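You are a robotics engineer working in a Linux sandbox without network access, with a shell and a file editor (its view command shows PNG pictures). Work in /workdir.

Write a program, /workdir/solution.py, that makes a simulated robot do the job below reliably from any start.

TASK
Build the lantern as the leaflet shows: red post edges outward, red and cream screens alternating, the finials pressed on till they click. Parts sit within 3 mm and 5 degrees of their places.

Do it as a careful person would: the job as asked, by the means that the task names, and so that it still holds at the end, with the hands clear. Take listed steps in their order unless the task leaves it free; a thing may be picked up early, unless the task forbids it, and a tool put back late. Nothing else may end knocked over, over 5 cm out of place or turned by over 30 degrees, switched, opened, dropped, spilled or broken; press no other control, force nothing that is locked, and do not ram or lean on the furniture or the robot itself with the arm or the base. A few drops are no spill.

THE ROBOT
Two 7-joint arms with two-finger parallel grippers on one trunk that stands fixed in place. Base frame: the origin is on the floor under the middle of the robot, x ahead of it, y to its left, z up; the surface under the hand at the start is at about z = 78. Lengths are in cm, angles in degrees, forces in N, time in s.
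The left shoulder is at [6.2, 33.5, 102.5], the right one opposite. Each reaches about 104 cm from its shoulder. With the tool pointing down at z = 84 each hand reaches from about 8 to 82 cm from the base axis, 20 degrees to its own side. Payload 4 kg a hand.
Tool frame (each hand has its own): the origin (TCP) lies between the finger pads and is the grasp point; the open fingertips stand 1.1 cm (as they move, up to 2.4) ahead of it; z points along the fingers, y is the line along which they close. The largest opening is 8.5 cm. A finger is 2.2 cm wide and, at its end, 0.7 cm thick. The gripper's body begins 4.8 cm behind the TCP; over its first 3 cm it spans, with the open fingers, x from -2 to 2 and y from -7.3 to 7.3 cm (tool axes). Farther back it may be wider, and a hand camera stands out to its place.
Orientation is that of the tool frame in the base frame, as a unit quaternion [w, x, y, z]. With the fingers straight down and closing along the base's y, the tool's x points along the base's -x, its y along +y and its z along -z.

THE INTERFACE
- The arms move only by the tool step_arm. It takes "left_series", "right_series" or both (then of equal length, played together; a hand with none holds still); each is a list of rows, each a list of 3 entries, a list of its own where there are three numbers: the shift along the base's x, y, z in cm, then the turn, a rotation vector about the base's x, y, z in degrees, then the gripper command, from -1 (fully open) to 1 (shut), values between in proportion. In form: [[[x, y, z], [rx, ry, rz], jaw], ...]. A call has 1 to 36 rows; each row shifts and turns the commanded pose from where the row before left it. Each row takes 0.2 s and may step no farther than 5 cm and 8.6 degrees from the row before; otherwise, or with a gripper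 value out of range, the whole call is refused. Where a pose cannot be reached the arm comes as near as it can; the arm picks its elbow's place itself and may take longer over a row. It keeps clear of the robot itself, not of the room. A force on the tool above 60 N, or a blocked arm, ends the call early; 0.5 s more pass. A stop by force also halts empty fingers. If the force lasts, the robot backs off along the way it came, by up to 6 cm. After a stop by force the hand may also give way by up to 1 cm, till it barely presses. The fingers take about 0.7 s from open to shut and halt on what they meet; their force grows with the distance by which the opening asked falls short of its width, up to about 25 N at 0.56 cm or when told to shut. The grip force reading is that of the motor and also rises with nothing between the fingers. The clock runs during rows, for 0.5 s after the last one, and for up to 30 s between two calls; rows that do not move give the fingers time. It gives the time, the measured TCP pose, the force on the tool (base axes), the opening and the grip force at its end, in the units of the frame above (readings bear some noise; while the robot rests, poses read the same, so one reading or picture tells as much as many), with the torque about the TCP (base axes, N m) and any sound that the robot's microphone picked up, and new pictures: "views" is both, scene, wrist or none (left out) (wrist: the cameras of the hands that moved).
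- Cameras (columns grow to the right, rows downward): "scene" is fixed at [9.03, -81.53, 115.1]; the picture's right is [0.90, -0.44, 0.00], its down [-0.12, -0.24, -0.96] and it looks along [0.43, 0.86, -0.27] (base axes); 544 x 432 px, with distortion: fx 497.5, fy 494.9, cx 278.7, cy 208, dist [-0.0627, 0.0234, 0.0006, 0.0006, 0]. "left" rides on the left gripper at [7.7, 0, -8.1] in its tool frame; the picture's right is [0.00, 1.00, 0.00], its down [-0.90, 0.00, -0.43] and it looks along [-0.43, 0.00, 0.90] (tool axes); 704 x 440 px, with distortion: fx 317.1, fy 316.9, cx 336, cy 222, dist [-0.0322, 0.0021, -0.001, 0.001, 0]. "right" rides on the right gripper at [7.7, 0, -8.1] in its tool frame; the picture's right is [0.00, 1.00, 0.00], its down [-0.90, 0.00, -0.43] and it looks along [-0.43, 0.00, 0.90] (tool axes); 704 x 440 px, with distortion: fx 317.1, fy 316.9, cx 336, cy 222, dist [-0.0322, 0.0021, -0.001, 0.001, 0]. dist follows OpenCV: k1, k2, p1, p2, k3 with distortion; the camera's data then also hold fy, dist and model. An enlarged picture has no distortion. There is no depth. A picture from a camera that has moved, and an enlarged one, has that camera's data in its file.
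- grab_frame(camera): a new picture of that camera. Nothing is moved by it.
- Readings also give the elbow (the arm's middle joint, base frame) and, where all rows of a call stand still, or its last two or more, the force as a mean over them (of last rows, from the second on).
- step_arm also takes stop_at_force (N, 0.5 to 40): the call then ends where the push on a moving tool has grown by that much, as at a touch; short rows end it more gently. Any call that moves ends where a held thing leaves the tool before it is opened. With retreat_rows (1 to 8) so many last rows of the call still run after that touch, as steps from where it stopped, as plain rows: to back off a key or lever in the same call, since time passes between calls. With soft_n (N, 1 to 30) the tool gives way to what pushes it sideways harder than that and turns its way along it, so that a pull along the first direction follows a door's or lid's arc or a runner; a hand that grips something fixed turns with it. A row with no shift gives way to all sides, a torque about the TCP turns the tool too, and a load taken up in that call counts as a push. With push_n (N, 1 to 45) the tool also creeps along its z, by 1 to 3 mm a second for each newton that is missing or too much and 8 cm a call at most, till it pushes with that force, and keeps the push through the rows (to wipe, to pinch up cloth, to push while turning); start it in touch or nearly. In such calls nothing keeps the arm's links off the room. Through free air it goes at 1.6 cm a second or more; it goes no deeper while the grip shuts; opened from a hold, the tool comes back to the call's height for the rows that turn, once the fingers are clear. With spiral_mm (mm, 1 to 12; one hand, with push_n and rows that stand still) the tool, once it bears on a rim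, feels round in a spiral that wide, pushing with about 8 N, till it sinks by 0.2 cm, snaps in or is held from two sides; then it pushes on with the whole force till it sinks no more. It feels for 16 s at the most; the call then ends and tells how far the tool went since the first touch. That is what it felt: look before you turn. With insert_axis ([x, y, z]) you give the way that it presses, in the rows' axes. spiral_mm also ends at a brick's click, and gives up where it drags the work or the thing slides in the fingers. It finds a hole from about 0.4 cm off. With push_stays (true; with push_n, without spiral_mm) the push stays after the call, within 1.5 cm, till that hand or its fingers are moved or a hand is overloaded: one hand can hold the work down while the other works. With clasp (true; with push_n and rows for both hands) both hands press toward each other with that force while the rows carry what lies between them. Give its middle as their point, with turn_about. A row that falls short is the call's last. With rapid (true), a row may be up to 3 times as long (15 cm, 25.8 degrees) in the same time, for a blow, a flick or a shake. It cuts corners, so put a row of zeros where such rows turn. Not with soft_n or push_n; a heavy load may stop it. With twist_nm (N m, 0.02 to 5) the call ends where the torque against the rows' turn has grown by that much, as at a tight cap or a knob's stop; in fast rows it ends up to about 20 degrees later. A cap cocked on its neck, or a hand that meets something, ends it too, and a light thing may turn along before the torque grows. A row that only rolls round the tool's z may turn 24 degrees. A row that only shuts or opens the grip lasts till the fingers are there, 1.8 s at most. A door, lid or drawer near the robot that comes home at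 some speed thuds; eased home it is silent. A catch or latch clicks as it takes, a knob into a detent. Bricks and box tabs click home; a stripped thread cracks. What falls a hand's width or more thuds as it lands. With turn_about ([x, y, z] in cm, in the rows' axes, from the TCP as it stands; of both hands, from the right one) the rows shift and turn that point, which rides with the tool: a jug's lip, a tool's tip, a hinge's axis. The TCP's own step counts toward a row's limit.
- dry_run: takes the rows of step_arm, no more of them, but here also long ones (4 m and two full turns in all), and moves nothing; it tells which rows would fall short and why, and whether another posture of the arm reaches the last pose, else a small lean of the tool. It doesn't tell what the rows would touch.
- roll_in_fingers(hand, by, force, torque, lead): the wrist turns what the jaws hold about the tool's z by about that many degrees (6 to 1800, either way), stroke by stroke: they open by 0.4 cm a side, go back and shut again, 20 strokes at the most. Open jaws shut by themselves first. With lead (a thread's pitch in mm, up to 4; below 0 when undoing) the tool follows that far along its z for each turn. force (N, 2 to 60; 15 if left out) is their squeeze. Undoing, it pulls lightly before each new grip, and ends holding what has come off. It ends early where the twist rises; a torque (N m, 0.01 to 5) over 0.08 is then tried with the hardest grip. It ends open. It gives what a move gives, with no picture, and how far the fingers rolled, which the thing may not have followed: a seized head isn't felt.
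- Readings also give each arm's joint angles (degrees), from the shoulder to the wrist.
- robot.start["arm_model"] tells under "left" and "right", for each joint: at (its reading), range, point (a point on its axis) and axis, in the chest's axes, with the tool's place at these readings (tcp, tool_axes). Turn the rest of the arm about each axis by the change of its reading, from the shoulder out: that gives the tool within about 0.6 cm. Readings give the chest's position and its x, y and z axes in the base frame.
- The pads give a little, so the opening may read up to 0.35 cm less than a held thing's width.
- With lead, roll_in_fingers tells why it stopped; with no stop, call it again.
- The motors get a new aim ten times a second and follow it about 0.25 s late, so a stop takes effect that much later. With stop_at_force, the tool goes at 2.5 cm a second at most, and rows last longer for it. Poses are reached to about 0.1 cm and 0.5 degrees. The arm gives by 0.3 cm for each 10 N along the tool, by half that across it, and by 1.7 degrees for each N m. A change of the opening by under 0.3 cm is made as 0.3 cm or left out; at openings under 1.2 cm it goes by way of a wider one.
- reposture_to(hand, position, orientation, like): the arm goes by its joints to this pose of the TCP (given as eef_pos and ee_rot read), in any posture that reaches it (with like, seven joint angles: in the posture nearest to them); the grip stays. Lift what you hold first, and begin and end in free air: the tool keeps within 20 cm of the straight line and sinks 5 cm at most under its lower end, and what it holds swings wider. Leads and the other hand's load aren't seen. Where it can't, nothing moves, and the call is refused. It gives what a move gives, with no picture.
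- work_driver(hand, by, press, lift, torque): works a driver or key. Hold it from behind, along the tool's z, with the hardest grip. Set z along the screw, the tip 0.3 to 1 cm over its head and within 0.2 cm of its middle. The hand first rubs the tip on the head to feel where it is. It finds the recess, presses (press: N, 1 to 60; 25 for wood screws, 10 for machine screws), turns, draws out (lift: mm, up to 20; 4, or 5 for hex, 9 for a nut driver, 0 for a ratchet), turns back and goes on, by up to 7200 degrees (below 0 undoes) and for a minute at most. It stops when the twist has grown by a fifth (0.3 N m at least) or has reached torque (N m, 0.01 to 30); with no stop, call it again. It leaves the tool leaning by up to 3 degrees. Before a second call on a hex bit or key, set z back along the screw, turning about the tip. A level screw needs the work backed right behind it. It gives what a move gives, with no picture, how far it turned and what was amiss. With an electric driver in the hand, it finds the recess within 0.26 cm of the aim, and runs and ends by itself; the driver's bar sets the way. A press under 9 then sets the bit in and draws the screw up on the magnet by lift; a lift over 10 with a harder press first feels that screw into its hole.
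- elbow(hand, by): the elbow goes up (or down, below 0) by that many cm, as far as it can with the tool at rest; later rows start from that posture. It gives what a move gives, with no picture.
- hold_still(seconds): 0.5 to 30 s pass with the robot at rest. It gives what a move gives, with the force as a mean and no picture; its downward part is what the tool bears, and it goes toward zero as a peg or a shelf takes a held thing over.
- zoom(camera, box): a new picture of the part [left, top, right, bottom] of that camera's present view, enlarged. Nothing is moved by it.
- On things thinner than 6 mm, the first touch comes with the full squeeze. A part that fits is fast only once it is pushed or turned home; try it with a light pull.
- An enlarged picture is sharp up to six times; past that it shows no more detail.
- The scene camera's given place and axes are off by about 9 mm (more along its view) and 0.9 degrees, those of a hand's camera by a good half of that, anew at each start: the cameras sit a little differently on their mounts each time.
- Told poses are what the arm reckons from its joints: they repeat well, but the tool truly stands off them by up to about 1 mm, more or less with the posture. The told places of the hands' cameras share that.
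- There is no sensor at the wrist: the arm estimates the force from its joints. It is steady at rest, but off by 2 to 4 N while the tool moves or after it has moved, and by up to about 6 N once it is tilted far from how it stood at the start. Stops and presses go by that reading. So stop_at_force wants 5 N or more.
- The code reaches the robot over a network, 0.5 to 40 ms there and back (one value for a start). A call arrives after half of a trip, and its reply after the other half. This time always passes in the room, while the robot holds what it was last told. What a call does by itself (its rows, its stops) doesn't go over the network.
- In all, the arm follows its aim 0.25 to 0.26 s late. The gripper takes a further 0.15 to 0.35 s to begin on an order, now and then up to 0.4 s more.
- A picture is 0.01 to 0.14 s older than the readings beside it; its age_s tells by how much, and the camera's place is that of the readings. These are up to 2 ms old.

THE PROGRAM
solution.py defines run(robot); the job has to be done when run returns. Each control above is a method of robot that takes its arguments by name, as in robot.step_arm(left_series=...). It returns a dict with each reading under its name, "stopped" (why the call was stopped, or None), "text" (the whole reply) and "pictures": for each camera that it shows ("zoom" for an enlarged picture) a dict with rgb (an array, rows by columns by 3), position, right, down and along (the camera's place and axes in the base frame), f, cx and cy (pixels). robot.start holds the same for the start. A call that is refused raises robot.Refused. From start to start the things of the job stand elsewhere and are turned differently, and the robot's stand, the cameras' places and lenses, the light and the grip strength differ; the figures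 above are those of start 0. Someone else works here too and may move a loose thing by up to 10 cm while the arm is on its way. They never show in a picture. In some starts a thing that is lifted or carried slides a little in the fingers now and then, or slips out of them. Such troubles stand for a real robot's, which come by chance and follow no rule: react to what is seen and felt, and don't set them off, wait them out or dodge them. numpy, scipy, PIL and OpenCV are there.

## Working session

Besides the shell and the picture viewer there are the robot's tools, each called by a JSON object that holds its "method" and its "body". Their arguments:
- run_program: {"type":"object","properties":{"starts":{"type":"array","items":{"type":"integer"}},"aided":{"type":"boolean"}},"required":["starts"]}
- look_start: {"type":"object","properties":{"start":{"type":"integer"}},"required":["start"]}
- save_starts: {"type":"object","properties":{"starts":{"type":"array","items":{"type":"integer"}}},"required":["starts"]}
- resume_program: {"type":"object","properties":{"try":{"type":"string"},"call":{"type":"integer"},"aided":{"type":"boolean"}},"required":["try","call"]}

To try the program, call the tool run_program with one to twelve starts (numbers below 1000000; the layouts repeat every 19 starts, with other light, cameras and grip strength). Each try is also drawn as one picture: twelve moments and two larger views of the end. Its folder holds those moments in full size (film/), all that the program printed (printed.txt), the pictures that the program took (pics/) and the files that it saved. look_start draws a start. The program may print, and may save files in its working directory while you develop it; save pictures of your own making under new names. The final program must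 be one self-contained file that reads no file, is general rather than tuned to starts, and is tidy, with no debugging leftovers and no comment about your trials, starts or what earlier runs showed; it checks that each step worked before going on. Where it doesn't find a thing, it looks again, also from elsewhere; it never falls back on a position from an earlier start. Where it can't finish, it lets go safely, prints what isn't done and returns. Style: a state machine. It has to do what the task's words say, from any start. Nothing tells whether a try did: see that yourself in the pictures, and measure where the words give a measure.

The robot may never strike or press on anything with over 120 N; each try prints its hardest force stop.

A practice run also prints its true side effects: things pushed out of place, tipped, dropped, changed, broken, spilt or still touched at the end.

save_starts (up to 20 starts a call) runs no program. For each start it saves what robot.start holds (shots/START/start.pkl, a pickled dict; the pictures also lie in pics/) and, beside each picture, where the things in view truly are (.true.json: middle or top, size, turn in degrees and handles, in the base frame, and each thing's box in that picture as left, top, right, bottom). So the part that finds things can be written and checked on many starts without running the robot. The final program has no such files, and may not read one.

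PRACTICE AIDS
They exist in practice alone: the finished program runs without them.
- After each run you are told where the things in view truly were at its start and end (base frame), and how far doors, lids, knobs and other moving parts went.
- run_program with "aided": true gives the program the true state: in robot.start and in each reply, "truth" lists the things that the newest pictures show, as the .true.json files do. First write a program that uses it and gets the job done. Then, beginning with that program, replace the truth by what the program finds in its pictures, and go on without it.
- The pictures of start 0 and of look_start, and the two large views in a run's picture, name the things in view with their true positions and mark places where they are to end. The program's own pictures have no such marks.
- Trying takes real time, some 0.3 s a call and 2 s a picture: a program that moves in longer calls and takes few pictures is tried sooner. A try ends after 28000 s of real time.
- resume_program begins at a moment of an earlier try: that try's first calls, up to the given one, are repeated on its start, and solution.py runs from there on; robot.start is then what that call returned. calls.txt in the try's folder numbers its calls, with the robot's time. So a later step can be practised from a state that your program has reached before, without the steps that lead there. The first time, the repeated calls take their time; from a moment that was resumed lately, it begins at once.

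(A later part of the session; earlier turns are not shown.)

```bash
cd /workdir; cat src/c_vision.py
```

```text
# -------------------------------------------------------------------------------- vision

class View:
    """A picture of a hand camera, with the hand's pose and the correction of the mount."""

    def __init__(self, picture, tool, opening, lens, mount):
        self.rgb = np.float32(picture["rgb"])
        self.smooth = cv2.GaussianBlur(self.rgb, (0, 0), 0.8)
        self.size = vec(self.rgb.shape[1], self.rgb.shape[0])
        self.focal = vec(picture["f"], picture.get("fy", picture["f"]))
        self.centre = vec(picture["cx"], picture["cy"]) - 0.5
        self.dist = np.array(picture.get("dist", np.zeros(5)), float)
        left, _, right = np.linalg.svd(np.column_stack([picture[k] for k in ("right", "down", "along")]))
        self.told = Pose(tool @ lens, left @ right)
        self.tool = tool
        self.fingers = [Thing(fingers_shape(opening), tool)]
        self.remount(mount)

    def remount(self, mount):
        self.camera = self.tool @ mount @ self.tool.inv() @ self.told
        self.eye = self.camera.p

    def of_hand(self, mount):
        """The same view in the tool's frame, for looking at the fingers themselves."""
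        view = copy.copy(self)
        view.told, view.tool, view.fingers = self.tool.inv() @ self.told, Pose(), []
        view.remount(mount)
        return view

    def project(self, points):
        local = self.camera.inv() @ points
        depth = np.maximum(local[..., 2], 0.5)
        x, y = np.clip(local[..., 0] / depth, -2, 2), np.clip(local[..., 1] / depth, -2, 2)
        k1, k2, p1, p2, k3 = self.dist
        r2 = x * x + y * y
        gain = 1 + r2 * (k1 + r2 * (k2 + r2 * k3))
        bent = np.stack([x * gain + 2 * p1 * x * y + p2 * (r2 + 2 * x * x),
                         y * gain + p1 * (r2 + 2 * y * y) + 2 * p2 * x * y], -1)
        return np.where(local[..., 2:] > 0.5, bent * self.focal + self.centre, -1e4)

    def contains(self, pixels, margin=2.0):
        return np.all((pixels > margin) & (pixels < self.size - 1 - margin), axis=-1)

    def shows(self, points, others=()):
        """Which points are in the picture and not behind the fingers or the other things."""
        seen = self.contains(self.project(points))
        for other in [*self.fingers, *others]:
            seen &= ~other.hides(points, self.eye, 0.08 if other in self.fingers else -0.03)
        return seen

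    def sample(self, pixels, image=None):
        grid = np.float32(pixels).reshape(len(pixels), -1, 2)
        image = self.smooth if image is None else image
        values = cv2.remap(image, grid, None, cv2.INTER_LINEAR, borderMode=cv2.BORDER_REPLICATE)
        return values.reshape(*pixels.shape[:-1], 3)

    def colours(self, points, others=()):
        """The colours at those of the points that it shows."""
        points = points[self.shows(points, others)]
        return self.sample(self.project(points)) if len(points) else np.zeros((0, 3))

    def scale(self, point):
        """Pixels to the cm at that point."""
        return self.focal[0] / norm(point - self.eye)


def ramp(value, zero, one):
    return np.clip((value - zero) / (one - zero), 0, 1)


def tint(rgb, wood):
    """How much lighter, redder and yellower than the trays' wood."""
    ratio = np.log((rgb + 6) / (wood + 6))
    return ratio[..., 1], ratio[..., 0] - ratio[..., 1], ratio[..., 1] - ratio[..., 2]


def disc(cells):
    return cv2.getStructuringElement(cv2.MORPH_ELLIPSE, (int(cells) | 1,) * 2)


def exposed_like(rgb, model):
    """The picture with the levels of another that shows the same."""
    own, wanted = (np.percentile(each, (3, 25, 50, 75, 97)) for each in (rgb, model))
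    return np.interp(rgb, [0, *own, 255], [0, *wanted, 255])


class Trace:
    """The colour steps across a thing's visible edges in one view."""

    def __init__(self, thing, view, others, reach):
        scale = view.scale(thing.middle)
        eye = thing.pose.inv() @ view.eye
        points, tangents = thing.shape.outline(eye, max(3.0 / scale, 0.08))
        points, tangents = thing.pose @ points, tangents @ thing.pose.R.T
        seen = view.shows(points, others)
        if thing.shape is not FINIAL:
            seen &= ~thing.hides(points, view.eye, -0.03)
        points, tangents = points[seen], tangents[seen]
        self.view, self.points, self.scale = view, points, scale
        if not len(points):
            return
        pixels = view.project(points)
        along = unit(view.project(points + 0.01 * tangents) - pixels)
        self.pixels, self.normals = pixels, along[:, ::-1] * [1, -1]
        self.rates = np.stack([((view.project(points + 0.01 * e) - pixels) * self.normals).sum(1)
                               for e in np.eye(3)], 1) / 0.01
        self.half = int(np.clip(reach * scale, 4, 120))
        offsets = np.arange(-self.half - 1, self.half + 2)
        line = pixels[:, None] + offsets[:, None] * self.normals[:, None]
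        colours = sum(view.sample(line + shift * along[:, None]) for shift in (-1.2, 0, 1.2)) / 3
        self.steps = norm(colours[:, 2:] - colours[:, :-2])
        self.contrast = self.steps / (6 + 0.04 * colours[:, 1:-1].mean(-1))
        self.evidence = self.contrast ** 2 / (1 + self.contrast ** 2)
        self.peaks = np.zeros_like(self.steps, bool)
        self.peaks[:, 1:-1] = (self.steps[:, 1:-1] > self.steps[:, :-2]) & (self.steps[:, 1:-1] >= self.steps[:, 2:])

    def jacobian(self, frame, pivot):
        """Pixels across the edges for each cm and degree of motion in that frame."""
        lever = np.cross(self.points - pivot, self.rates)
        return np.hstack([self.rates @ frame, np.radians(lever @ frame)])

    def nearest(self, spread):
        """For each point, the offset of the likeliest edge and the trust in it."""
        offsets = np.arange(-self.half, self.half + 1)
        liking = self.peaks * self.evidence * np.exp(-0.5 * (offsets / spread) ** 2)
        best = np.clip(liking.argmax(1), 1, len(offsets) - 2)
        rows = np.arange(len(best))
        before, at, after = (self.steps[rows, best + k] for k in (-1, 0, 1))
        fine = np.clip(0.5 * (before - after) / np.minimum(before - 2 * at + after, -1e-6), -0.5, 0.5)
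        return offsets[best] + fine, self.evidence[rows, best] * self.peaks[rows, best]


def traces_of(thing, views, others, reach):
    traces = [Trace(thing, view, others, reach) for view in views]
    return [trace for trace in traces if len(trace.points) >= 6]


def agreement(thing, views, others=()):
    """The share of its visible outline along which the pictures show an edge."""
    hits = []
    for trace in traces_of(thing, views, others, 0):
        tolerance = max(1.0, 0.04 * trace.scale)
        offsets, trust = trace.nearest(tolerance)
        hits.append(trust * (np.abs(offsets) < 1.3 * tolerance))
    return float(np.concatenate(hits).mean()) if hits else 0.0


class Fit:
    """Moves a thing onto its edges in the views.

    slack is how far it may be off: three shifts and three turns in the frame, by default its own.
    """

    def __init__(self, thing, views, slack, others=(), frame=None):
        self.thing, self.views, self.others = thing, views, others
        self.slack = np.maximum(np.array(slack, float), 1e-4)
        self.start, self.frame, self.step = thing.pose, frame or thing.pose, np.zeros(6)
        radius = norm(thing.corners - self.frame.p).max()
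        self.reach = self.slack[:3].max() + radius * math.radians(self.slack[3:].max())
        self.random = np.random.default_rng(0)
        self.score = 0.0

    def advance(self, step):
        self.step = self.step + step
        self.thing = self.thing.at(self.start.nudged(self.step, self.frame))

    def jacobian(self, trace):
        return trace.jacobian(self.frame.R, self.frame @ self.step[:3])

    def search(self, share):
        """Takes the best of many poses within that share of the slack."""
        tries = self.random.normal(size=(1500, 6)) * self.slack * share
        tries[0] = 0
        merit, count = np.zeros(len(tries)), 0
        for trace in traces_of(self.thing, self.views, self.others, 2.5 * self.reach * share):
            blur = max(0.7, 0.12 * self.reach * share * trace.scale)
            ridge = ndimage.maximum_filter1d(trace.evidence * trace.peaks, int(blur) | 1, axis=1)
            ridge = ndimage.gaussian_filter1d(ridge, blur / 2 + 0.4, axis=1)
            some = np.arange(0, len(ridge), 1 + len(ridge) // 250)
            columns = np.rint(self.jacobian(trace)[some] @ tries.T).astype(int) + trace.half
            merit += ridge[some[:, None], np.clip(columns, 0, 2 * trace.half)].sum(0)
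            count += len(some)
        merit = merit / max(count, 1) - 0.003 * (((self.step + tries) / self.slack) ** 2).sum(1)
        self.advance(tries[merit.argmax()])
        self.score = merit.max()
        return self

    def polish(self):
        """Narrows the search, then settles by least squares; the score is the agreement."""
        self.search(0.45).search(0.2)
        for spread in (0.15, 0.1, 0.06, 0.04, 0.04):
            system, pull = np.diag(self.slack ** -2.0), -self.step / self.slack ** 2
            for trace in traces_of(self.thing, self.views, self.others, 3 * spread):
                offsets, weights = weighted_offsets(trace, spread)
                jacobian = self.jacobian(trace)
                system += jacobian.T @ (weights[:, None] * jacobian)
                pull += jacobian.T @ (weights * offsets)
            self.advance(np.linalg.solve(system, pull))
        self.score = agreement(self.thing, self.views, self.others)
        return self


def best_fit(fits, keep=3):
    """Of several first guesses, the thing that agrees best with the views, and its agreement."""
    hopeful = sorted((each.search(1.0) for each in fits), key=lambda each: -each.score)[:keep]
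    best = max((each.polish() for each in hopeful), key=lambda each: each.score)
    return best.thing, best.score


def fit(thing, views, slack, others=(), frame=None):
    return best_fit([Fit(thing, views, slack, others, frame)])


def slides(sideways, down=(0,)):
    """A grid of ways in which a part may slide between the pads, as steps in the pads' frame."""
    return np.array([(x, 0, z, 0, 0, 0) for x in sideways for z in down], float)


def oddness(sideways):
    """What speaks against so much of a slide before any picture is seen."""
    return 0.1 * (1 - np.exp(-0.5 * (sideways / 0.14) ** 2)) + 0.1 * sideways ** 2


def slide_merits(thing, blurs, others, pads, steps):
    """How well the views, each good to its blur, show a held part after each of the steps.

    Only edges that such steps shift count, strong ones most, and each view has about the same
    say however few of them it shows.
    """
    merits = np.zeros(len(steps))
    reach = 0.3 + np.abs(steps).max(0)[:3] @ [1, 0, 0.5]
    for trace in traces_of(thing, list(blurs), others, reach):
        jacobian = trace.jacobian(pads.R, pads.p)
        telling, misleading = norm(jacobian[:, [0, 2]]) / trace.scale, jacobian[:, 1] / trace.scale
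        weights = np.minimum(2 * telling, 1) ** 2 * telling ** 2 / (telling ** 2 + 0.1 * misleading ** 2 + 1e-9)
        some = np.flatnonzero(weights > 0.05)
        some = some[::1 + len(some) // 120]
        if len(some):
            blur = max(1.0, blurs[trace.view] * trace.scale)
            bell = -0.5 * (np.arange(-int(2.5 * blur), int(2.5 * blur) + 1) / blur) ** 2
            strength = (trace.peaks * trace.contrast ** 2 / (9 + trace.contrast ** 2))[some]
            ridge = np.exp(ndimage.grey_dilation(np.log(strength + 1e-4), structure=bell[None], mode="constant", cval=-9))
            columns = np.clip(np.rint(jacobian[some] @ steps.T).astype(int) + trace.half, 0, 2 * trace.half)
            merits += weights[some] @ np.take_along_axis(ridge, columns, 1) / (weights[some].sum() + 3)
    return merits


def find_slip(thing, blurs, others, pads, falls, deepest):
    """Where a held part has slid to, and how far down that is.

    falls are the likely ones, each with what speaks against it.  Any other fall has to show
    much better than all of those.
    """
    local = slides(np.arange(-0.9, 0.91, 0.05), np.arange(-0.5, 0.49, 0.1))
    finds = []
    for middle in np.arange(-0.5, deepest + 0.6):
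        anchor, down = thing.pose.shifted(middle * pads.axis), middle + local[:, 2]
        merits = slide_merits(thing.at(anchor), blurs, others, pads, local) - oddness(local[:, 0])
        finds.append((merits.max() - 0.14, anchor.nudged(local[merits.argmax()], pads), down[merits.argmax()]))
        for fall, doubt in falls.items():
            like = np.where(np.abs(down - fall) < 0.6, merits - doubt, -9)
            finds.append((like.max(), thing.pose.shifted(fall * pads.axis), fall))
    _, pose, fall = max(finds, key=lambda each: each[0])
    return thing.at(pose), fall


def sweep(thing, view, others):
    """Slides and turns an upright thing over the table; gives it at the places where the view
    shows its edges best."""
    cell, count = 0.5, 24
    light = cv2.GaussianBlur(np.log(view.rgb + 12), (0, 0), max(0.8, 0.3 * cell * view.scale(thing.middle)))
    down, right = (slope.mean(-1) for slope in np.gradient(light, axis=(0, 1)))
    slope = np.float32(np.stack([right, down, 0 * down], -1) / np.hypot(np.hypot(right, down), 0.03)[..., None])
    shifts = np.array([(x, y, 0) for x, y in itertools.product(cell * np.arange(-count, count + 1), repeat=2)])
    yaws, scores = np.arange(-30, 30, 3), []
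    for yaw in yaws:
        turned = thing.at(thing.pose.spun(yaw))
        points, tangents = thing.shape.outline(turned.pose.inv() @ view.eye, 0.6)
        points, tangents = turned.pose @ points, tangents @ turned.pose.R.T
        some = np.flatnonzero(~turned.hides(points, view.eye, -0.03))
        some = some[::1 + len(some) // 220]
        places = points[some] + shifts[:, None]
        pixels = view.project(places)
        along = unit(view.project(places + 0.05 * tangents[some]) - pixels)
        found = view.sample(pixels, slope)
        across = np.abs(found[..., 0] * along[..., 1] - found[..., 1] * along[..., 0])
        lengthwise = np.abs((found[..., :2] * along).sum(-1))
        scores.append(((across - lengthwise) * view.contains(pixels)).mean(1))
    best = np.max(scores, axis=0).reshape(2 * count + 1, -1)
    peaks = np.flatnonzero(best == ndimage.maximum_filter(best, 3))
    finds = [thing.at(thing.pose.spun(yaws[np.argmax(scores, axis=0)[k]]).shifted(shifts[k]))
             for k in peaks[np.argsort(-best.ravel()[peaks])]]
    return [find for find in finds if all(other.distance(find.pose.p) > 7 for other in others)][:6]


def weighted_offsets(trace, spread):
    """Offsets to the nearest edges, and weights that discount those beyond the spread."""
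    spread = max(1.0, spread * trace.scale)
    offsets, trust = trace.nearest(spread)
    noise = max(1.0, 0.04 * trace.scale)
    return offsets, trust / (1 + (offsets / spread) ** 2) ** 2 / noise ** 2 * min(1.0, 40 / len(offsets))


def mount_by_pads(views, mount, rough=False):
    """Shifts the camera's mount so that the open pads show where they are; None if they don't show."""
    own = [view.of_hand(mount) for view in views]
    lattice = np.array(list(itertools.product(range(-4, 5), repeat=3)))
    starts = 0.5 * lattice[norm(lattice / [2.4, 2.4, 4.2]) <= rough] @ own[0].camera.R.T
    slack = vec(1, 1, 1, 0, 0, 0) * (0.2 if rough else 0.06)
    pads, score = best_fit([Fit(Thing(PADS, Pose(start)), own, slack) for start in starts], 5)
    return pads.pose.inv() @ mount if score > 0.6 else None


def mount_by_target(thing, views, others, mount):
    """Turns the camera's mount about the pads so that views from several sides agree on a flat thing.

    The thing is first fitted in each view alone; those fits lead the joint one to the right edges.
    """
    slack = vec(2, 2, 0.1, 0.02, 0.02, 5, 0.01, 0.005, 0.01, 0.5, 0.5, 0.5)
    start, first, step = thing.pose, mount, np.zeros(12)
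    pads = Pose(Thing(PADS, Pose()).middle)
    alone = {view: view.camera.inv() @ fit(thing, [view], (0.6, 0.6, 0.3, 0.5, 0.5, 1.2), others)[0].pose
             for view in views}
    for stage, spread in enumerate((1.0, 0.4, 0.2, 0.1, 0.1, 0.06, 0.04, 0.04)):
        system, pull = np.diag(slack ** -2.0), -step / slack ** 2
        for trace in traces_of(thing, views, others, 3 * spread):
            view = trace.view
            if stage < 4:
                pixels = view.project(view.camera @ alone[view] @ thing.pose.inv() @ trace.points)
                offsets = ((pixels - trace.pixels) * trace.normals).sum(1)
                weights = 40 / len(offsets) / (1 + (offsets / (spread * trace.scale)) ** 2) ** 2
            else:
                offsets, weights = weighted_offsets(trace, spread)
            jacobian = np.hstack([trace.jacobian(thing.pose.R, thing.pose.p),
                                  -trace.jacobian(view.tool.R, view.tool @ pads.p)])
            system += jacobian.T @ (weights[:, None] * jacobian)
            pull += jacobian.T @ (weights * offsets)
        step = step + np.linalg.solve(system, pull)
        thing, mount = thing.at(start.nudged(step[:6], start)), first.nudged(step[6:], pads)
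        for view in views:
            view.remount(mount)
    return mount


def at_height(eye, points, height):
    """Where the sight lines through the points come to that height."""
    return eye + (points - eye) * (height - eye[2]) / (points[..., 2:] - eye[2])


def area_round(middle, span):
    return np.maximum(middle[:2] - span, WORK_AREA[0]), np.minimum(middle[:2] + span, WORK_AREA[1])


class Plan:
    """A view redrawn from straight above, true for things at one height."""

    def __init__(self, view, height, low, high, cell, others=()):
        self.low, self.cell, self.height, self.eye = np.array(low, float), cell, height, view.eye
        x, y = np.meshgrid(np.arange(low[0], high[0], cell), np.arange(low[1], high[1], cell))
        points = np.stack([x, y, np.full_like(x, height)], -1)
        self.points = points.reshape(-1, 3)
        self.valid = view.shows(self.points, others).reshape(x.shape)
        blur = max(0.6, 0.4 * cell * view.scale(points.mean((0, 1))))
        self.rgb = view.sample(view.project(points), cv2.GaussianBlur(view.rgb, (0, 0), blur))

    def point(self, row, column):
        return np.r_[self.low + self.cell * vec(column, row), self.height]

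    def behind(self, thing):
        """The cells whose sight lines meet the thing before the table."""
        return thing.hides(at_height(self.eye, self.points, TABLE_Z), self.eye, 0.1).reshape(self.valid.shape)

    def cover(self, thing):
        """The cells that the first of a thing's round surfaces covers."""
        mask = np.zeros(self.valid.shape, np.uint8)
        for cone in cones(thing.shape.profiles[0][0]):
            cells = (at_height(self.eye, thing.pose @ cone, self.height)[:, :2] - self.low) / self.cell
            cv2.fillConvexPoly(mask, cv2.convexHull(np.int32(np.rint(16 * cells))), 255, cv2.LINE_AA, 4)
        return np.clip(np.float32(mask) / 127.5 - 1, 0, 1)

    def overlap(self, thing, likeness, reach):
        """Slides a round thing by up to so many cells over a map of what looks like it; gives it
        where it covers that best and leaves least of it over around itself, and how well."""
        inside = self.cover(thing)
        around = cv2.dilate(inside, disc(11)) - inside

        def under(values, mask):
            return cv2.matchTemplate(np.pad(np.float32(values * self.valid), reach), mask, cv2.TM_CCORR)

        score = under(likeness, inside) / (np.maximum(under(1, inside), 0.7 * inside.sum()) + under(likeness, around))
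        row, column = np.unravel_index(score.argmax(), score.shape)
        return thing.at(thing.pose.shifted(self.cell * vec(column - reach, row - reach, 0))), float(score.max())

    def read(self, values, points, blur):
        """A blurred map's values on the sight lines through rows of points."""
        cells = np.float32((at_height(self.eye, points, self.height)[..., :2] - self.low) / self.cell)
        return cv2.remap(cv2.GaussianBlur(np.float32(values), (0, 0), blur / self.cell), cells, None, cv2.INTER_LINEAR)

    def match(self, loops, yaws):
        """The best flat pose for outlines that are light on their left, and its score."""
        light = cv2.GaussianBlur(np.log(self.rgb[..., 1] + 12), (0, 0), 0.7)
        slope = np.stack(np.gradient(light)[::-1], -1)
        slope *= (ndimage.binary_erosion(self.valid, iterations=2) / np.hypot(norm(slope), 0.07))[..., None]
        points, normals = [], []
        for corners in loops:
            for a, b in zip(corners, np.roll(corners, -1, 0)):
                count = max(2, round(norm(b - a) / self.cell))
                points.append(a + np.outer((np.arange(count) + 0.5) / count, b - a))
                normals.append(np.tile(unit(b - a)[::-1] * [-1, 1], (count, 1)))
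        points, normals = np.vstack(points), np.vstack(normals)
        half = int(norm(points).max() / self.cell) + 2
        best = (-1.0, None)
        for yaw in yaws:
            cells = np.rint(placed(points, yaw) / self.cell).astype(int) + half
            kernel = np.zeros((2 * half + 1, 2 * half + 1, 2))
            np.add.at(kernel, (cells[:, 1], cells[:, 0]), placed(normals, yaw) / len(points))
            score = sum(cv2.filter2D(np.float64(slope[..., k]), -1, kernel[..., k], borderType=cv2.BORDER_CONSTANT)
                        for k in (0, 1))
            if score.max() > best[0]:
                best = (score.max(), Pose.flat(self.point(*np.unravel_index(score.argmax(), score.shape)), yaw))
        return best[1], best[0]


def apart(finds, distance):
    """The best poses of those found, each with its merit, no two of them within that distance."""
    kept = []
    for merit, pose in sorted(finds, key=lambda each: -each[0]):
        if all(norm(pose.p - other.p) > distance for _, other in kept):
            kept.append((merit, pose))
    return kept


def find_lines(maps, length, count=30000):
    """Frames with z along the lines of that length that show in the plans' maps, each with its merit."""
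    random = np.random.default_rng(0)
    marks = length * np.r_[np.linspace(-0.47, 0.47, 15), -0.58, -0.53, 0.53, 0.58][:, None]
    weights = np.r_[np.full(15, 1 / 15), np.full(4, -0.12)]

    def best(middles, ways, blur, keep):
        points = middles[:, None] + marks * unit(ways)[:, None]
        merits = np.mean([plan.read(values, points, blur) @ weights for plan, values in maps], axis=0)
        merits -= points[:, :15, 2].min(1) < TABLE_Z + 1
        return [(merits[k], Pose(middles[k], swing(UP, ways[k]))) for k in np.argsort(-merits)[:keep]]

    starts, finds = [], []
    for plan, values in maps:
        chances = np.float64(values).ravel() ** 2 + 1e-9
        points = plan.points[random.choice(len(chances), count, p=chances / chances.sum())]
        middles = at_height(plan.eye, points, TABLE_Z + random.triangular(1, 2, 10, (count, 1)))
        starts += best(middles, random.normal(size=(count, 3)) * [1, 1, 0.5], 0.35, 40)
    for _, pose in apart(starts, 3)[:10]:
        for spread in (1, 0.7, 0.5, 0.3, 0.2, 0.1):
            shifts, swings = random.normal(size=(2, 1000, 3)) * np.linspace(0, spread, 1000)[:, None]
            (merit, pose), = best(pose.p + shifts, pose.axis + 0.2 * swings, 0.05 + 0.3 * spread, 1)
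        finds.append((merit, pose))
    return apart(finds, 2)


def light_quadrangles(view):
    """The corners of the four-sided patches that are lighter in red than what surrounds them."""
    for level in np.geomspace(35, 220, 14):
        for contour in cv2.findContours(np.uint8(view.smooth[..., 0] > level), cv2.RETR_LIST, cv2.CHAIN_APPROX_SIMPLE)[0]:
            area, hull = cv2.contourArea(contour), cv2.convexHull(contour)
            if 200 < area < 15000 and len(hull) >= 4:
                corners = np.float32(cv2.approxPolyN(hull, 4)).reshape(-1, 2)
                if len(corners) == 4 and area > 0.87 * cv2.contourArea(corners):
                    yield np.float64(corners)


def find_rectangles(view, width, height):
    """Frames, y along the width and z along the height, in which such rectangles would show as
    the view's light quadrangles do; the closest matches first."""
    model = np.pad(rectangle(-width / 2, width / 2, -height / 2, height / 2), ((0, 0), (0, 1)))
    lens = np.array([[view.focal[0], 0, view.centre[0]], [0, view.focal[1], view.centre[1]], [0, 0, 1]])
    finds = []
    for corners, first in itertools.product(light_quadrangles(view), (0, 1)):
        _, *solutions = cv2.solvePnPGeneric(model, np.roll(corners, first, 0), lens, view.dist, flags=cv2.SOLVEPNP_IPPE)
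        finds += [(error[0], view.camera @ Pose(shift[:, 0], cv2.Rodrigues(spin)[0][:, [2, 0, 1]]))
                  for spin, shift, error in zip(*solutions) if error[0] < 2]
    return [pose for _, pose in sorted(finds, key=lambda each: each[0])]
```

```bash
cd /workdir; cat src/d_arm.py; cat dev/drops.py; cat /tmp/d1.py
```

```text
# ---------------------------------------------------------------------------------- arms

UPPER_ARM, FOREARM, WRIST = 42.1, 31.4, 30.95
NEAREST, FARTHEST = 26.0, 73.0      # the wrist from the shoulder
APART = 21.0                        # the wrist from the other arm's column
MARGIN = 2.0                        # room left round things on the way
STAND_OFF = 7.0                     # how far back from a grasp the hand looks
ROW_SHIFT, ROW_TURN, ROWS = 4.5, 8.2, 36


class Setback(Exception):
    """Something did not go as planned."""


class Rig:
    """The robot and its newest readings."""

    def __init__(self, robot):
        self.robot, self.reading, self.clicks = robot, robot.start, 0

    def call(self, name, **arguments):
        try:
            reply = getattr(self.robot, name)(**arguments)
        except self.robot.Refused as refusal:
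            raise Setback(f"{name} was refused: {refusal}") from refusal
        if "left_eef_pos" in reply:
            self.reading = reply
        heard = [line for line in reply["text"].splitlines() if "heard" in line]
        self.clicks += any("snap" in line or "click" in line for line in heard)
        return reply


def blend(start, goal, way_round=0):
    """The poses from start to goal, as a function of the share of the way.

    The fingers' direction swings the short way; the roll about them may go the long way round.
    """
    def parts(pose):
        swung = swing(-UP, pose.axis)
        return rotvec_of(swung), azimuth(swung.T @ -pose.R[:, 0])

    (swing0, yaw0), (swing1, yaw1) = parts(start), parts(goal)
    roll = wrap(yaw1 - yaw0)
    roll -= way_round * math.copysign(360, roll)

    def at(share):
        axes = turn(swing0 + share * (swing1 - swing0)) @ tool_axes(yaw0 + share * roll)
        return Pose(start.p + share * (goal.p - start.p), axes)

    return at, math.hypot(roll, norm(swing1 - swing0))


def leg(start, goal, way_round=0, stride=2.0):
    """Poses from start (left out) to goal, near enough together to be checked."""
    at, angle = blend(start, goal, way_round)
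    count = max(1, math.ceil(norm(goal.p - start.p) / stride), math.ceil(angle / 7.5))
    return [at((k + 1) / count) for k in range(count)]


def paced(start, poses):
    """The same way as rows the arm can take, easing in and out."""
    poses = [start] + poses
    lengths = [max(norm(b.p - a.p) / ROW_SHIFT, a.angle_to(b) / ROW_TURN, 1e-6) for a, b in zip(poses, poses[1:])]
    marks = np.r_[0, np.cumsum(lengths)]
    for count in itertools.count(1):
        speeds = np.minimum(1, 0.4 * np.minimum(np.arange(count) + 1, count - np.arange(count)))
        if speeds.sum() >= marks[-1]:
            break
    rows = []
    for mark in np.cumsum(speeds) / speeds.sum() * marks[-1]:
        k = min(np.searchsorted(marks, mark), len(lengths)) - 1
        rows.append(blend(poses[k], poses[k + 1])[0]((mark - marks[k]) / lengths[k]))
    return rows


def rows_through(start, legs):
    """Rows along the legs, with a row of rest at each corner."""
    rows = []
    for poses in legs:
        last = rows[-1] if rows else start
        if len(poses) > 1 or norm(poses[0].p - last.p) > 0.03 or last.angle_to(poses[0]) > 0.2:
            rows += paced(last, poses) + poses[-1:]
    return rows or legs[-1]


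class Arm:
    """One arm with its gripper and camera."""

    def __init__(self, rig, side):
        self.rig, self.side = rig, side
        self.sign = 1 if side == "left" else -1
        start = rig.reading
        chest = Pose(start["chest position"], np.transpose(start["chest axes"]))
        column, shoulder = start["arm_model"][side]["point"][:2]
        self.shoulder = chest @ [column[0], column[1], shoulder[2]]
        picture = start["pictures"][side]
        self.lens = self.pose.inv() @ picture["position"]
        self.gaze = self.pose.R.T @ picture["along"]
        self.aim = self.pose        # the pose asked for
        self.mount = Pose()         # correction of the camera's told place
        self.wood = None            # the trays' colour in this camera
        self.gap = OPEN             # the opening asked for
        self.load = None            # the thing held, in the tool frame
        self.grasp = None           # how it was taken
        self.width = 0.0            # the opening on it
        self.dropped = None         # a part that slipped out, as it was last known
        self.latest = None          # the newest whole picture
        self.rest = Pose(self.shoulder + vec(33, 8 * self.sign, 8), tool_axes(-60 * self.sign + 180))

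    def read(self, name):
        return self.rig.reading[f"{self.side}_{name}"]

    @property
    def pose(self):
        w, x, y, z = self.read("ee_rot")
        return Pose(self.read("eef_pos"), Rotation.from_quat([x, y, z, w]).as_matrix())

    @property
    def held(self):
        return self.load.at(self.pose @ self.load.pose)

    def balls(self, gap=None):
        if self.load:
            return np.vstack([hand_balls(self.width), self.load.balls])
        return hand_balls(max(self.gap, gap or 0))

    def bulk(self, pose):
        """The hand at that pose as the other hand must mind it; finely if it holds something out."""
        if self.load and not self.grasp.direct:
            return [Thing(HAND, pose.backed(8.5)), Thing(fingers_shape(self.width), pose)]
        return [Thing(HAND, pose)]

    # kinematics

    def joints(self, poses):
        """The joint angles with the elbow on top, and the wrist's distance from the shoulder."""
        def angle(a, b, about):
            return np.degrees(np.arctan2((np.cross(a, b) * about).sum(-1), (a * b).sum(-1)))

        axes = np.array([pose.R for pose in poses])
        fingers = axes[:, :, 2]
        to_wrist = np.array([pose.p for pose in poses]) - WRIST * fingers - self.shoulder
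        line, span = unit(to_wrist), np.clip(norm(to_wrist), 12, 73.4)[:, None]
        hinge = unit(np.cross(UP, line))
        foot = (UPPER_ARM ** 2 - FOREARM ** 2 + span ** 2) / (2 * span)
        upper = unit(foot * line + np.sqrt(UPPER_ARM ** 2 - foot ** 2) * np.cross(line, hinge))
        fore = unit(span * line - UPPER_ARM * upper)
        bend = unit(np.cross(fore, fingers))
        angles = np.column_stack([-np.degrees(np.arctan2(line[:, 1], line[:, 0])), angle(UP, upper, hinge),
                                  0 * line[:, 0], angle(upper, fore, hinge), angle(hinge, bend, fore),
                                  angle(fore, fingers, bend), angle(bend, -axes[:, :, 1], fingers)])
        angles[:, ::2] *= self.sign
        return angles, norm(to_wrist)

    def strain(self, poses, moving=False):
        """0 for easy poses, 1 at the edge of what the arm can do.  A way is followed from
        the present joint angles on, so that no wrist joint is wound past its end."""
        angles, span = self.joints(poses)
        rolls = angles[:, [4, 6]]
        if moving:
            rolls = np.unwrap(rolls, period=360, axis=0)
            rolls += 360 * np.round((np.array(self.read("joint angles"))[[4, 6]] - rolls[0]) / 360)
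        wrists = np.array([pose.p - WRIST * pose.axis for pose in poses])
        apart = norm(wrists[:, :2] - self.shoulder[:2] * [1, -1])
        shares = [(APART + 6 - apart) / 6, (NEAREST + 5 - span) / 5, (span - FARTHEST + 7) / 7,
                  (np.abs(rolls[:, 0]) - 115) / 40, (45 - angles[:, 5]) / 25, (angles[:, 5] - 104) / 11,
                  (np.abs(rolls[:, 1]) - 125) / 70]
        return np.maximum(np.max(shares, axis=0), 0)

    def within_reach(self, pose):
        """The pose, leaned outward if it is too far or shifted outward if it is too near."""
        to_wrist = pose.p - WRIST * pose.axis - self.shoulder
        if norm(to_wrist) > FARTHEST - 1:
            outward = pose.p - self.shoulder
            cosine = (outward @ outward + WRIST ** 2 - (FARTHEST - 1) ** 2) / (2 * norm(outward) * WRIST)
            lean = angle_between(pose.axis, outward) - math.degrees(math.acos(min(cosine, 1)))
            return pose.turned(turn(unit(np.cross(pose.axis, outward)) * lean), pose.p)
        level = norm(to_wrist[:2])
        least = math.sqrt(max((NEAREST + 2) ** 2 - to_wrist[2] ** 2, 15 ** 2))
        return pose.shifted(np.r_[to_wrist[:2], 0] / level * max(least - level, 0))

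    # motion

    def rows(self, start, poses):
        """Rows through the poses, as finely as the arm takes them, and the pose where they end."""
        rows, jaw = [], float(np.clip(1 - 2 * self.gap / OPEN, -1, 1))
        for pose in poses:
            shift, spin = (pose.p - start.p).round(2), rotvec_of(pose.R @ start.R.T).round(1)
            start = Pose(start.p + shift, turn(spin) @ start.R)
            rows.append([shift.tolist(), spin.tolist(), jaw])
        return rows, start

    def follow(self, poses, **options):
        """Goes through the poses, a row each; tells whether something stopped it."""
        if norm(poses[0].p - self.aim.p) > ROW_SHIFT or poses[0].angle_to(self.aim) > ROW_TURN:
            poses = paced(self.aim, poses[:1]) + poses[1:]
        for first in range(0, len(poses), ROWS):
            rows, end = self.rows(self.aim, poses[first:first + ROWS])
            held = self.load and self.held
            stopped = self.rig.call("step_arm", **{f"{self.side}_series": rows}, **options)["stopped"]
            far, pressing = norm(end.p - self.pose.p) > 0.25, norm(self.read("wrist_force")) > 3
            self.aim = blend(self.pose, end)[0](0 if stopped else 0.85 if not far else 1 if pressing else 0.5)
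            self.check_load(held)
            if stopped:
                return True
        return False

    def check_load(self, held):
        if self.load and self.read("opening") < min(0.6 * self.width, 0.4):
            self.dropped, self.load = held, None
            raise Setback("the part slipped out of the fingers")

    def arrive(self, rows):
        goal = rows[-1]
        for _ in range(2):
            if self.follow(rows):
                raise Setback(f"the {self.side} hand was stopped on its way")
            if norm(self.pose.p - goal.p) < 0.8 and self.pose.angle_to(goal) < 4:
                return
            if norm(self.read("wrist_force")) > 10 or norm(self.pose.p - goal.p) > 3:
                break
            self.aim, rows = self.pose, rows_through(self.pose, [leg(self.pose, goal)])
        raise Setback(f"the {self.side} hand fell short")

    def move(self, *goals):
        """Short straight moves through room known to be free."""
        self.arrive(rows_through(self.pose, [leg(a, b) for a, b in zip([self.pose, *goals], goals)]))

    def back_off(self):
        """Draws the fingers back along themselves, as far as the arm can."""
        goal = self.within_reach(self.pose.backed(STAND_OFF))
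        if self.follow(rows_through(self.pose, [leg(self.pose, goal)])):
            raise Setback(f"the {self.side} hand was stopped as it backed off")

    def feel(self, goal, force, careful=(0.0, 1.0), pace=0.2):
        """Goes straight toward the goal till it meets that force, in rows of that pace over its
        first and last stretch; gives the distance left."""
        start = self.aim if norm(self.aim.p - self.pose.p) < 0.25 else self.pose
        at, length = blend(start, goal)[0], max(norm(goal.p - start.p), 1e-3)
        marks = [0.0]
        while marks[-1] < length:
            fast = min(1.0, length - careful[1] - marks[-1]) if marks[-1] >= careful[0] else 0
            marks.append(marks[-1] + max(pace, fast))
        self.follow([at(min(mark / length, 1)) for mark in marks[1:]], stop_at_force=force)
        return float((goal.p - self.pose.p) @ (goal.p - start.p)) / length

    def set_gap(self, gap):
        """Moves the fingers alone; gives the opening they come to."""
        if norm(self.aim.p - self.pose.p) > 0.25:
            self.follow([self.pose])
        self.gap = min(gap, OPEN)
        self.follow([self.aim])
        return self.read("opening")

    def let_go(self, gap):
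        self.load = None
        self.set_gap(gap)

    def ways(self, goal, balls, obstacles):
        """Ways to the goal that keep clear of the obstacles, lowest first, as lists of legs.

        A part that could hang lower in the fingers is given room for that too.
        """
        start, sag = self.pose, self.grasp.sag if self.load else 0
        sagged = np.vstack([balls, self.load.at(self.load.pose.backed(sag)).balls]) if sag else balls
        room = np.minimum(clearance(balls, [start, goal], obstacles), MARGIN) - 0.2
        ease = max(1.0, *(self.strain([start, goal]) + 0.05))
        for rise, way_round in itertools.product((None, 0, 3, 6, 9, 13, 17, 22, 28)[bool(sag):], (0, 1)):
            if rise is None:
                legs = [leg(start, goal, way_round)]
                from_ends = np.array([[norm(pose.p - end.p) for end in (start, goal)] for pose in legs[0]])
                needs = [np.minimum((room + 0.3 * from_ends).min(1), MARGIN - 0.2)]
            else:
                height = max(start.p[2], goal.p[2]) + rise
                corners = [start, start.raised(height - start.p[2]), goal.raised(height - goal.p[2]), goal]
                legs = [leg(a, b, way) for a, b, way in zip(corners, corners[1:], (0, way_round, 0))]
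                needs = [min(room[0], 0.6), MARGIN - 0.2, min(room[1], 0.6)]
            legs = [[self.within_reach(pose) for pose in poses] for poses in legs]
            legs[-1][-1] = goal
            strain = self.strain([start] + sum(legs, []), moving=True)
            if strain[1:].max() <= max(ease, strain[0] + 0.05) and all(
                    np.all(clearance(body, poses, obstacles) >= need)
                    for body, poses, need in zip((balls, sagged, balls), legs, needs)):
                yield legs

    def travel(self, goal, obstacles, gap=None):
        """Goes to the goal round the obstacles, bringing empty fingers to that opening."""
        if norm(goal.p - self.pose.p) < 0.15 and goal.angle_to(self.pose) < 0.6 and gap in (None, self.gap):
            return
        for attempt in range(2):
            for legs in itertools.islice(self.ways(goal, self.balls(gap), obstacles), 3):
                rows = rows_through(self.pose, legs)
                if self.can_follow(rows):
                    self.gap = self.gap if gap is None else gap
                    self.arrive(rows)
                    return
            if attempt == 0:
                self.unwind(obstacles)
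        raise Setback(f"the {self.side} arm finds no way there")

    def can_follow(self, poses):
        stride = math.ceil(len(poses) / ROWS)
        rows = self.rows(self.pose, poses[::-stride][::-1])[0]
        return "fall short" not in self.rig.call("dry_run", **{f"{self.side}_series": rows})["text"]

    def is_wound(self):
        """Whether the elbow has wandered far from the top."""
        actual = np.array(self.read("joint angles"))
        plain = self.joints([self.pose])[0][0]
        return abs(actual[2]) > 110 or np.abs(wrap(actual - plain)[4:]).max() > 22

    def unwind(self, obstacles):
        """Rises into free air and takes the posture with the elbow on top; where that is refused,
        does it at the resting place, where the upper arm stands upright."""
        for rise in range(0, 40, 4):
            high = self.within_reach(self.pose.raised(rise))
            if clearance(self.balls(), [high], obstacles, 12)[0] >= 10:
                break
        if rise:
            self.move(high)
        upright = self.within_reach(Pose(high.p, swing(high.axis, -UP) @ high.R))
        if not self.reposture(upright):
            resting = Pose([*self.rest.p[:2], max(high.p[2], self.rest.p[2])], upright.R)
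            self.follow(paced(self.pose, [self.within_reach(pose) for pose in leg(self.pose, resting)]))
            self.reposture(resting)

    def reposture(self, pose):
        """Goes by the joints to that pose or one like it; tells whether it could."""
        goals = [pose.turned(turn([0, 0, yaw]), pose.p) for yaw in (0, 30, -30, 60, -60)]
        held = self.load and self.held
        for goal in sorted(goals, key=lambda each: round(self.strain([each])[0], 1)):
            x, y, z, w = Rotation.from_matrix(goal.R).as_quat().tolist()
            try:
                self.rig.call("reposture_to", hand=self.side, position=goal.p.tolist(), orientation=[w, x, y, z],
                              like=self.joints([goal])[0][0].tolist())
            except Setback:
                continue
            self.aim = self.pose
            self.check_load(held)
            return True
        return False

    # camera

    def view_of(self, picture):
        return View(picture, self.pose, self.read("opening"), self.lens, self.mount)

    def look(self):
        self.latest = self.view_of(self.rig.call("grab_frame", camera=self.side)["pictures"][self.side])
        return self.latest

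    def gauge(self, views, rough=False):
        """Corrects the camera's place on the hand by how the open pads show in the views."""
        mount = mount_by_pads(views, Pose() if rough else self.mount, rough)
        if mount is None:
            raise Setback(f"the {self.side} camera does not show its fingers clearly")
        self.mount = mount
        for view in views:
            view.remount(mount)

    def zoom(self, point, size):
        """An enlarged picture, size cm high, round the point."""
        moved = self.latest is None or norm(self.latest.tool.p - self.pose.p) > 0.1
        whole = self.look() if moved or self.latest.tool.angle_to(self.pose) > 0.3 else self.latest
        high = np.clip(size * whole.scale(point), whole.size[1] / 6, whole.size[1])
        half = whole.size * high / whole.size[1] / 2
        centre = np.clip(whole.project(point), half, whole.size - half)
        left, top, right, bottom = box = [int(value) for value in np.r_[centre - half, centre + half]]
        picture = self.rig.call("zoom", camera=self.side, box=box)["pictures"]["zoom"]
        return self.view_of({**picture, "rgb": exposed_like(picture["rgb"], whole.rgb[top:bottom, left:right])})

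    def see_load(self, taken, views, aside, others, falls):
        """Measures how the part has slid in the fingers since it was taken; gives its fall.

        The hand's own views show a slide sideways; a fall is judged only with views from aside.
        """
        closing = self.pose.R[:, 1]
        level = unit(np.cross(UP, closing))
        pads = Pose(self.pose @ [0, 0, fingertip(self.width) - 1], np.column_stack([level, closing, np.cross(level, closing)]))
        held, others = taken.at(self.pose @ taken.pose), [*others, Thing(fingers_shape(self.width), self.pose)]
        blurs = {**dict.fromkeys(views, 0.06), **dict.fromkeys(aside, 0.13)}
        if aside:
            held, fall = find_slip(held, blurs, others, pads, falls, self.grasp.sag)
        else:
            fall = min(falls, key=falls.get)
            held = held.at(held.pose.shifted(fall * pads.axis))
        if fall < 0.7:
            blurs = dict.fromkeys(views, 0.06)
        steps = slides(np.arange(-0.95, 0.96, 0.05))
        step = steps[np.argmax(slide_merits(held, blurs, others, pads, steps) - oddness(steps[:, 0]))]
        held = fit(held.at(held.pose.nudged(step, pads)), views, (0.015, 0.05, 0.015, 0.2, 0.05, 0.5), others, pads)[0]
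        steps = slides(np.arange(-0.12, 0.125, 0.01))
        merits = slide_merits(held, dict.fromkeys(views, 0.025), others, pads, steps)
        self.load = held.at(self.pose.inv() @ held.pose.nudged(steps[np.argmax(merits - 3 * steps[:, 0] ** 2)], pads))
        return fall

    def sees(self, pose, points, others):
        """The share of the points that the camera would show from that pose of the tool."""
        eye, blocks = pose @ self.lens, [Thing(fingers_shape(self.width if self.load else self.gap), pose), *others]
        if self.load:
            blocks.append(self.load.at(pose @ self.load.pose))
        seen = unit(points - eye) @ (pose.R @ self.gaze) > math.cos(math.radians(32))
        for thing in blocks:
            seen &= ~thing.hides(points, eye, 0.1 if thing not in others else -0.05)
        return seen.mean()

    def facing(self, point, distance, yaw, tilt):
        """The tool's pose with the camera that far from the point and looking at it."""
        axes = tool_axes(yaw, tilt)
        return Pose(point - axes @ (distance * self.gaze + self.lens), axes)


"""drops.py RUNS... -> /tmp/dr/*.pkl : one file for each injected drop"""
import sys,os,re
exec(open('/workdir/dev/replay.py').read().split("if __name__")[0]); exec('_cache={}'+open('/workdir/dev/replay.py').read().split("_cache={}")[1])
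os.makedirs('/tmp/dr',exist_ok=True)
for d in sys.argv[1:]:
    log=open('/workdir/runs/%s/log.txt'%d).read(); start,calls,states=rec(d)
    for m in re.finditer(r'DROPPED (\w+) (\d+) \[(.*?)\].*?LOOKED (\d+)',log,re.S):
        kind,a,b=m[1],int(m[2]),int(m[4]); src=np.array(m[3].split(),float)
        blob=[s for s in states if s[0]<=a][-1][1]
        pics=[(calls[n][1]['camera'],reading_at(d,n),calls[n][2]) for n in range(a,b+1) if calls[n][0]=='grab_frame']
        T={}
        for _,_,r in pics:
            for t in r.get('truth') or []:
                if kind in t['name']: T[tuple(np.round(t['centre'],0))]=t
        odd=[t for t in T.values() if (t.get('tilt') or 0)>2.5 or abs(t['centre'][2]-{'post':86.75,'screen':84.7,'ring':80.5}[kind])>.3]
        print(d,kind,a,src,[(t['name'],t['centre'],t.get('yaw'),t.get('tilt')) for t in odd])
        pickle.dump((d,kind,a,src,blob,pics,odd),open('/tmp/dr/%s_%d.pkl'%(d,a),'wb'))
print(odd[:1] or list(T.values())[:1])
exec(open('/workdir/dev/dl.py').read())
ims=[];L=[]
for n in sys.argv[1:]:
    job,kind,src,views,odd=drop(n)
    for v in views: ims.append(cv2.resize(draw(v,[]),None,fx=.9,fy=.9,interpolation=cv2.INTER_AREA)); L.append(n)
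sheet(ims,3,labels=L)
```

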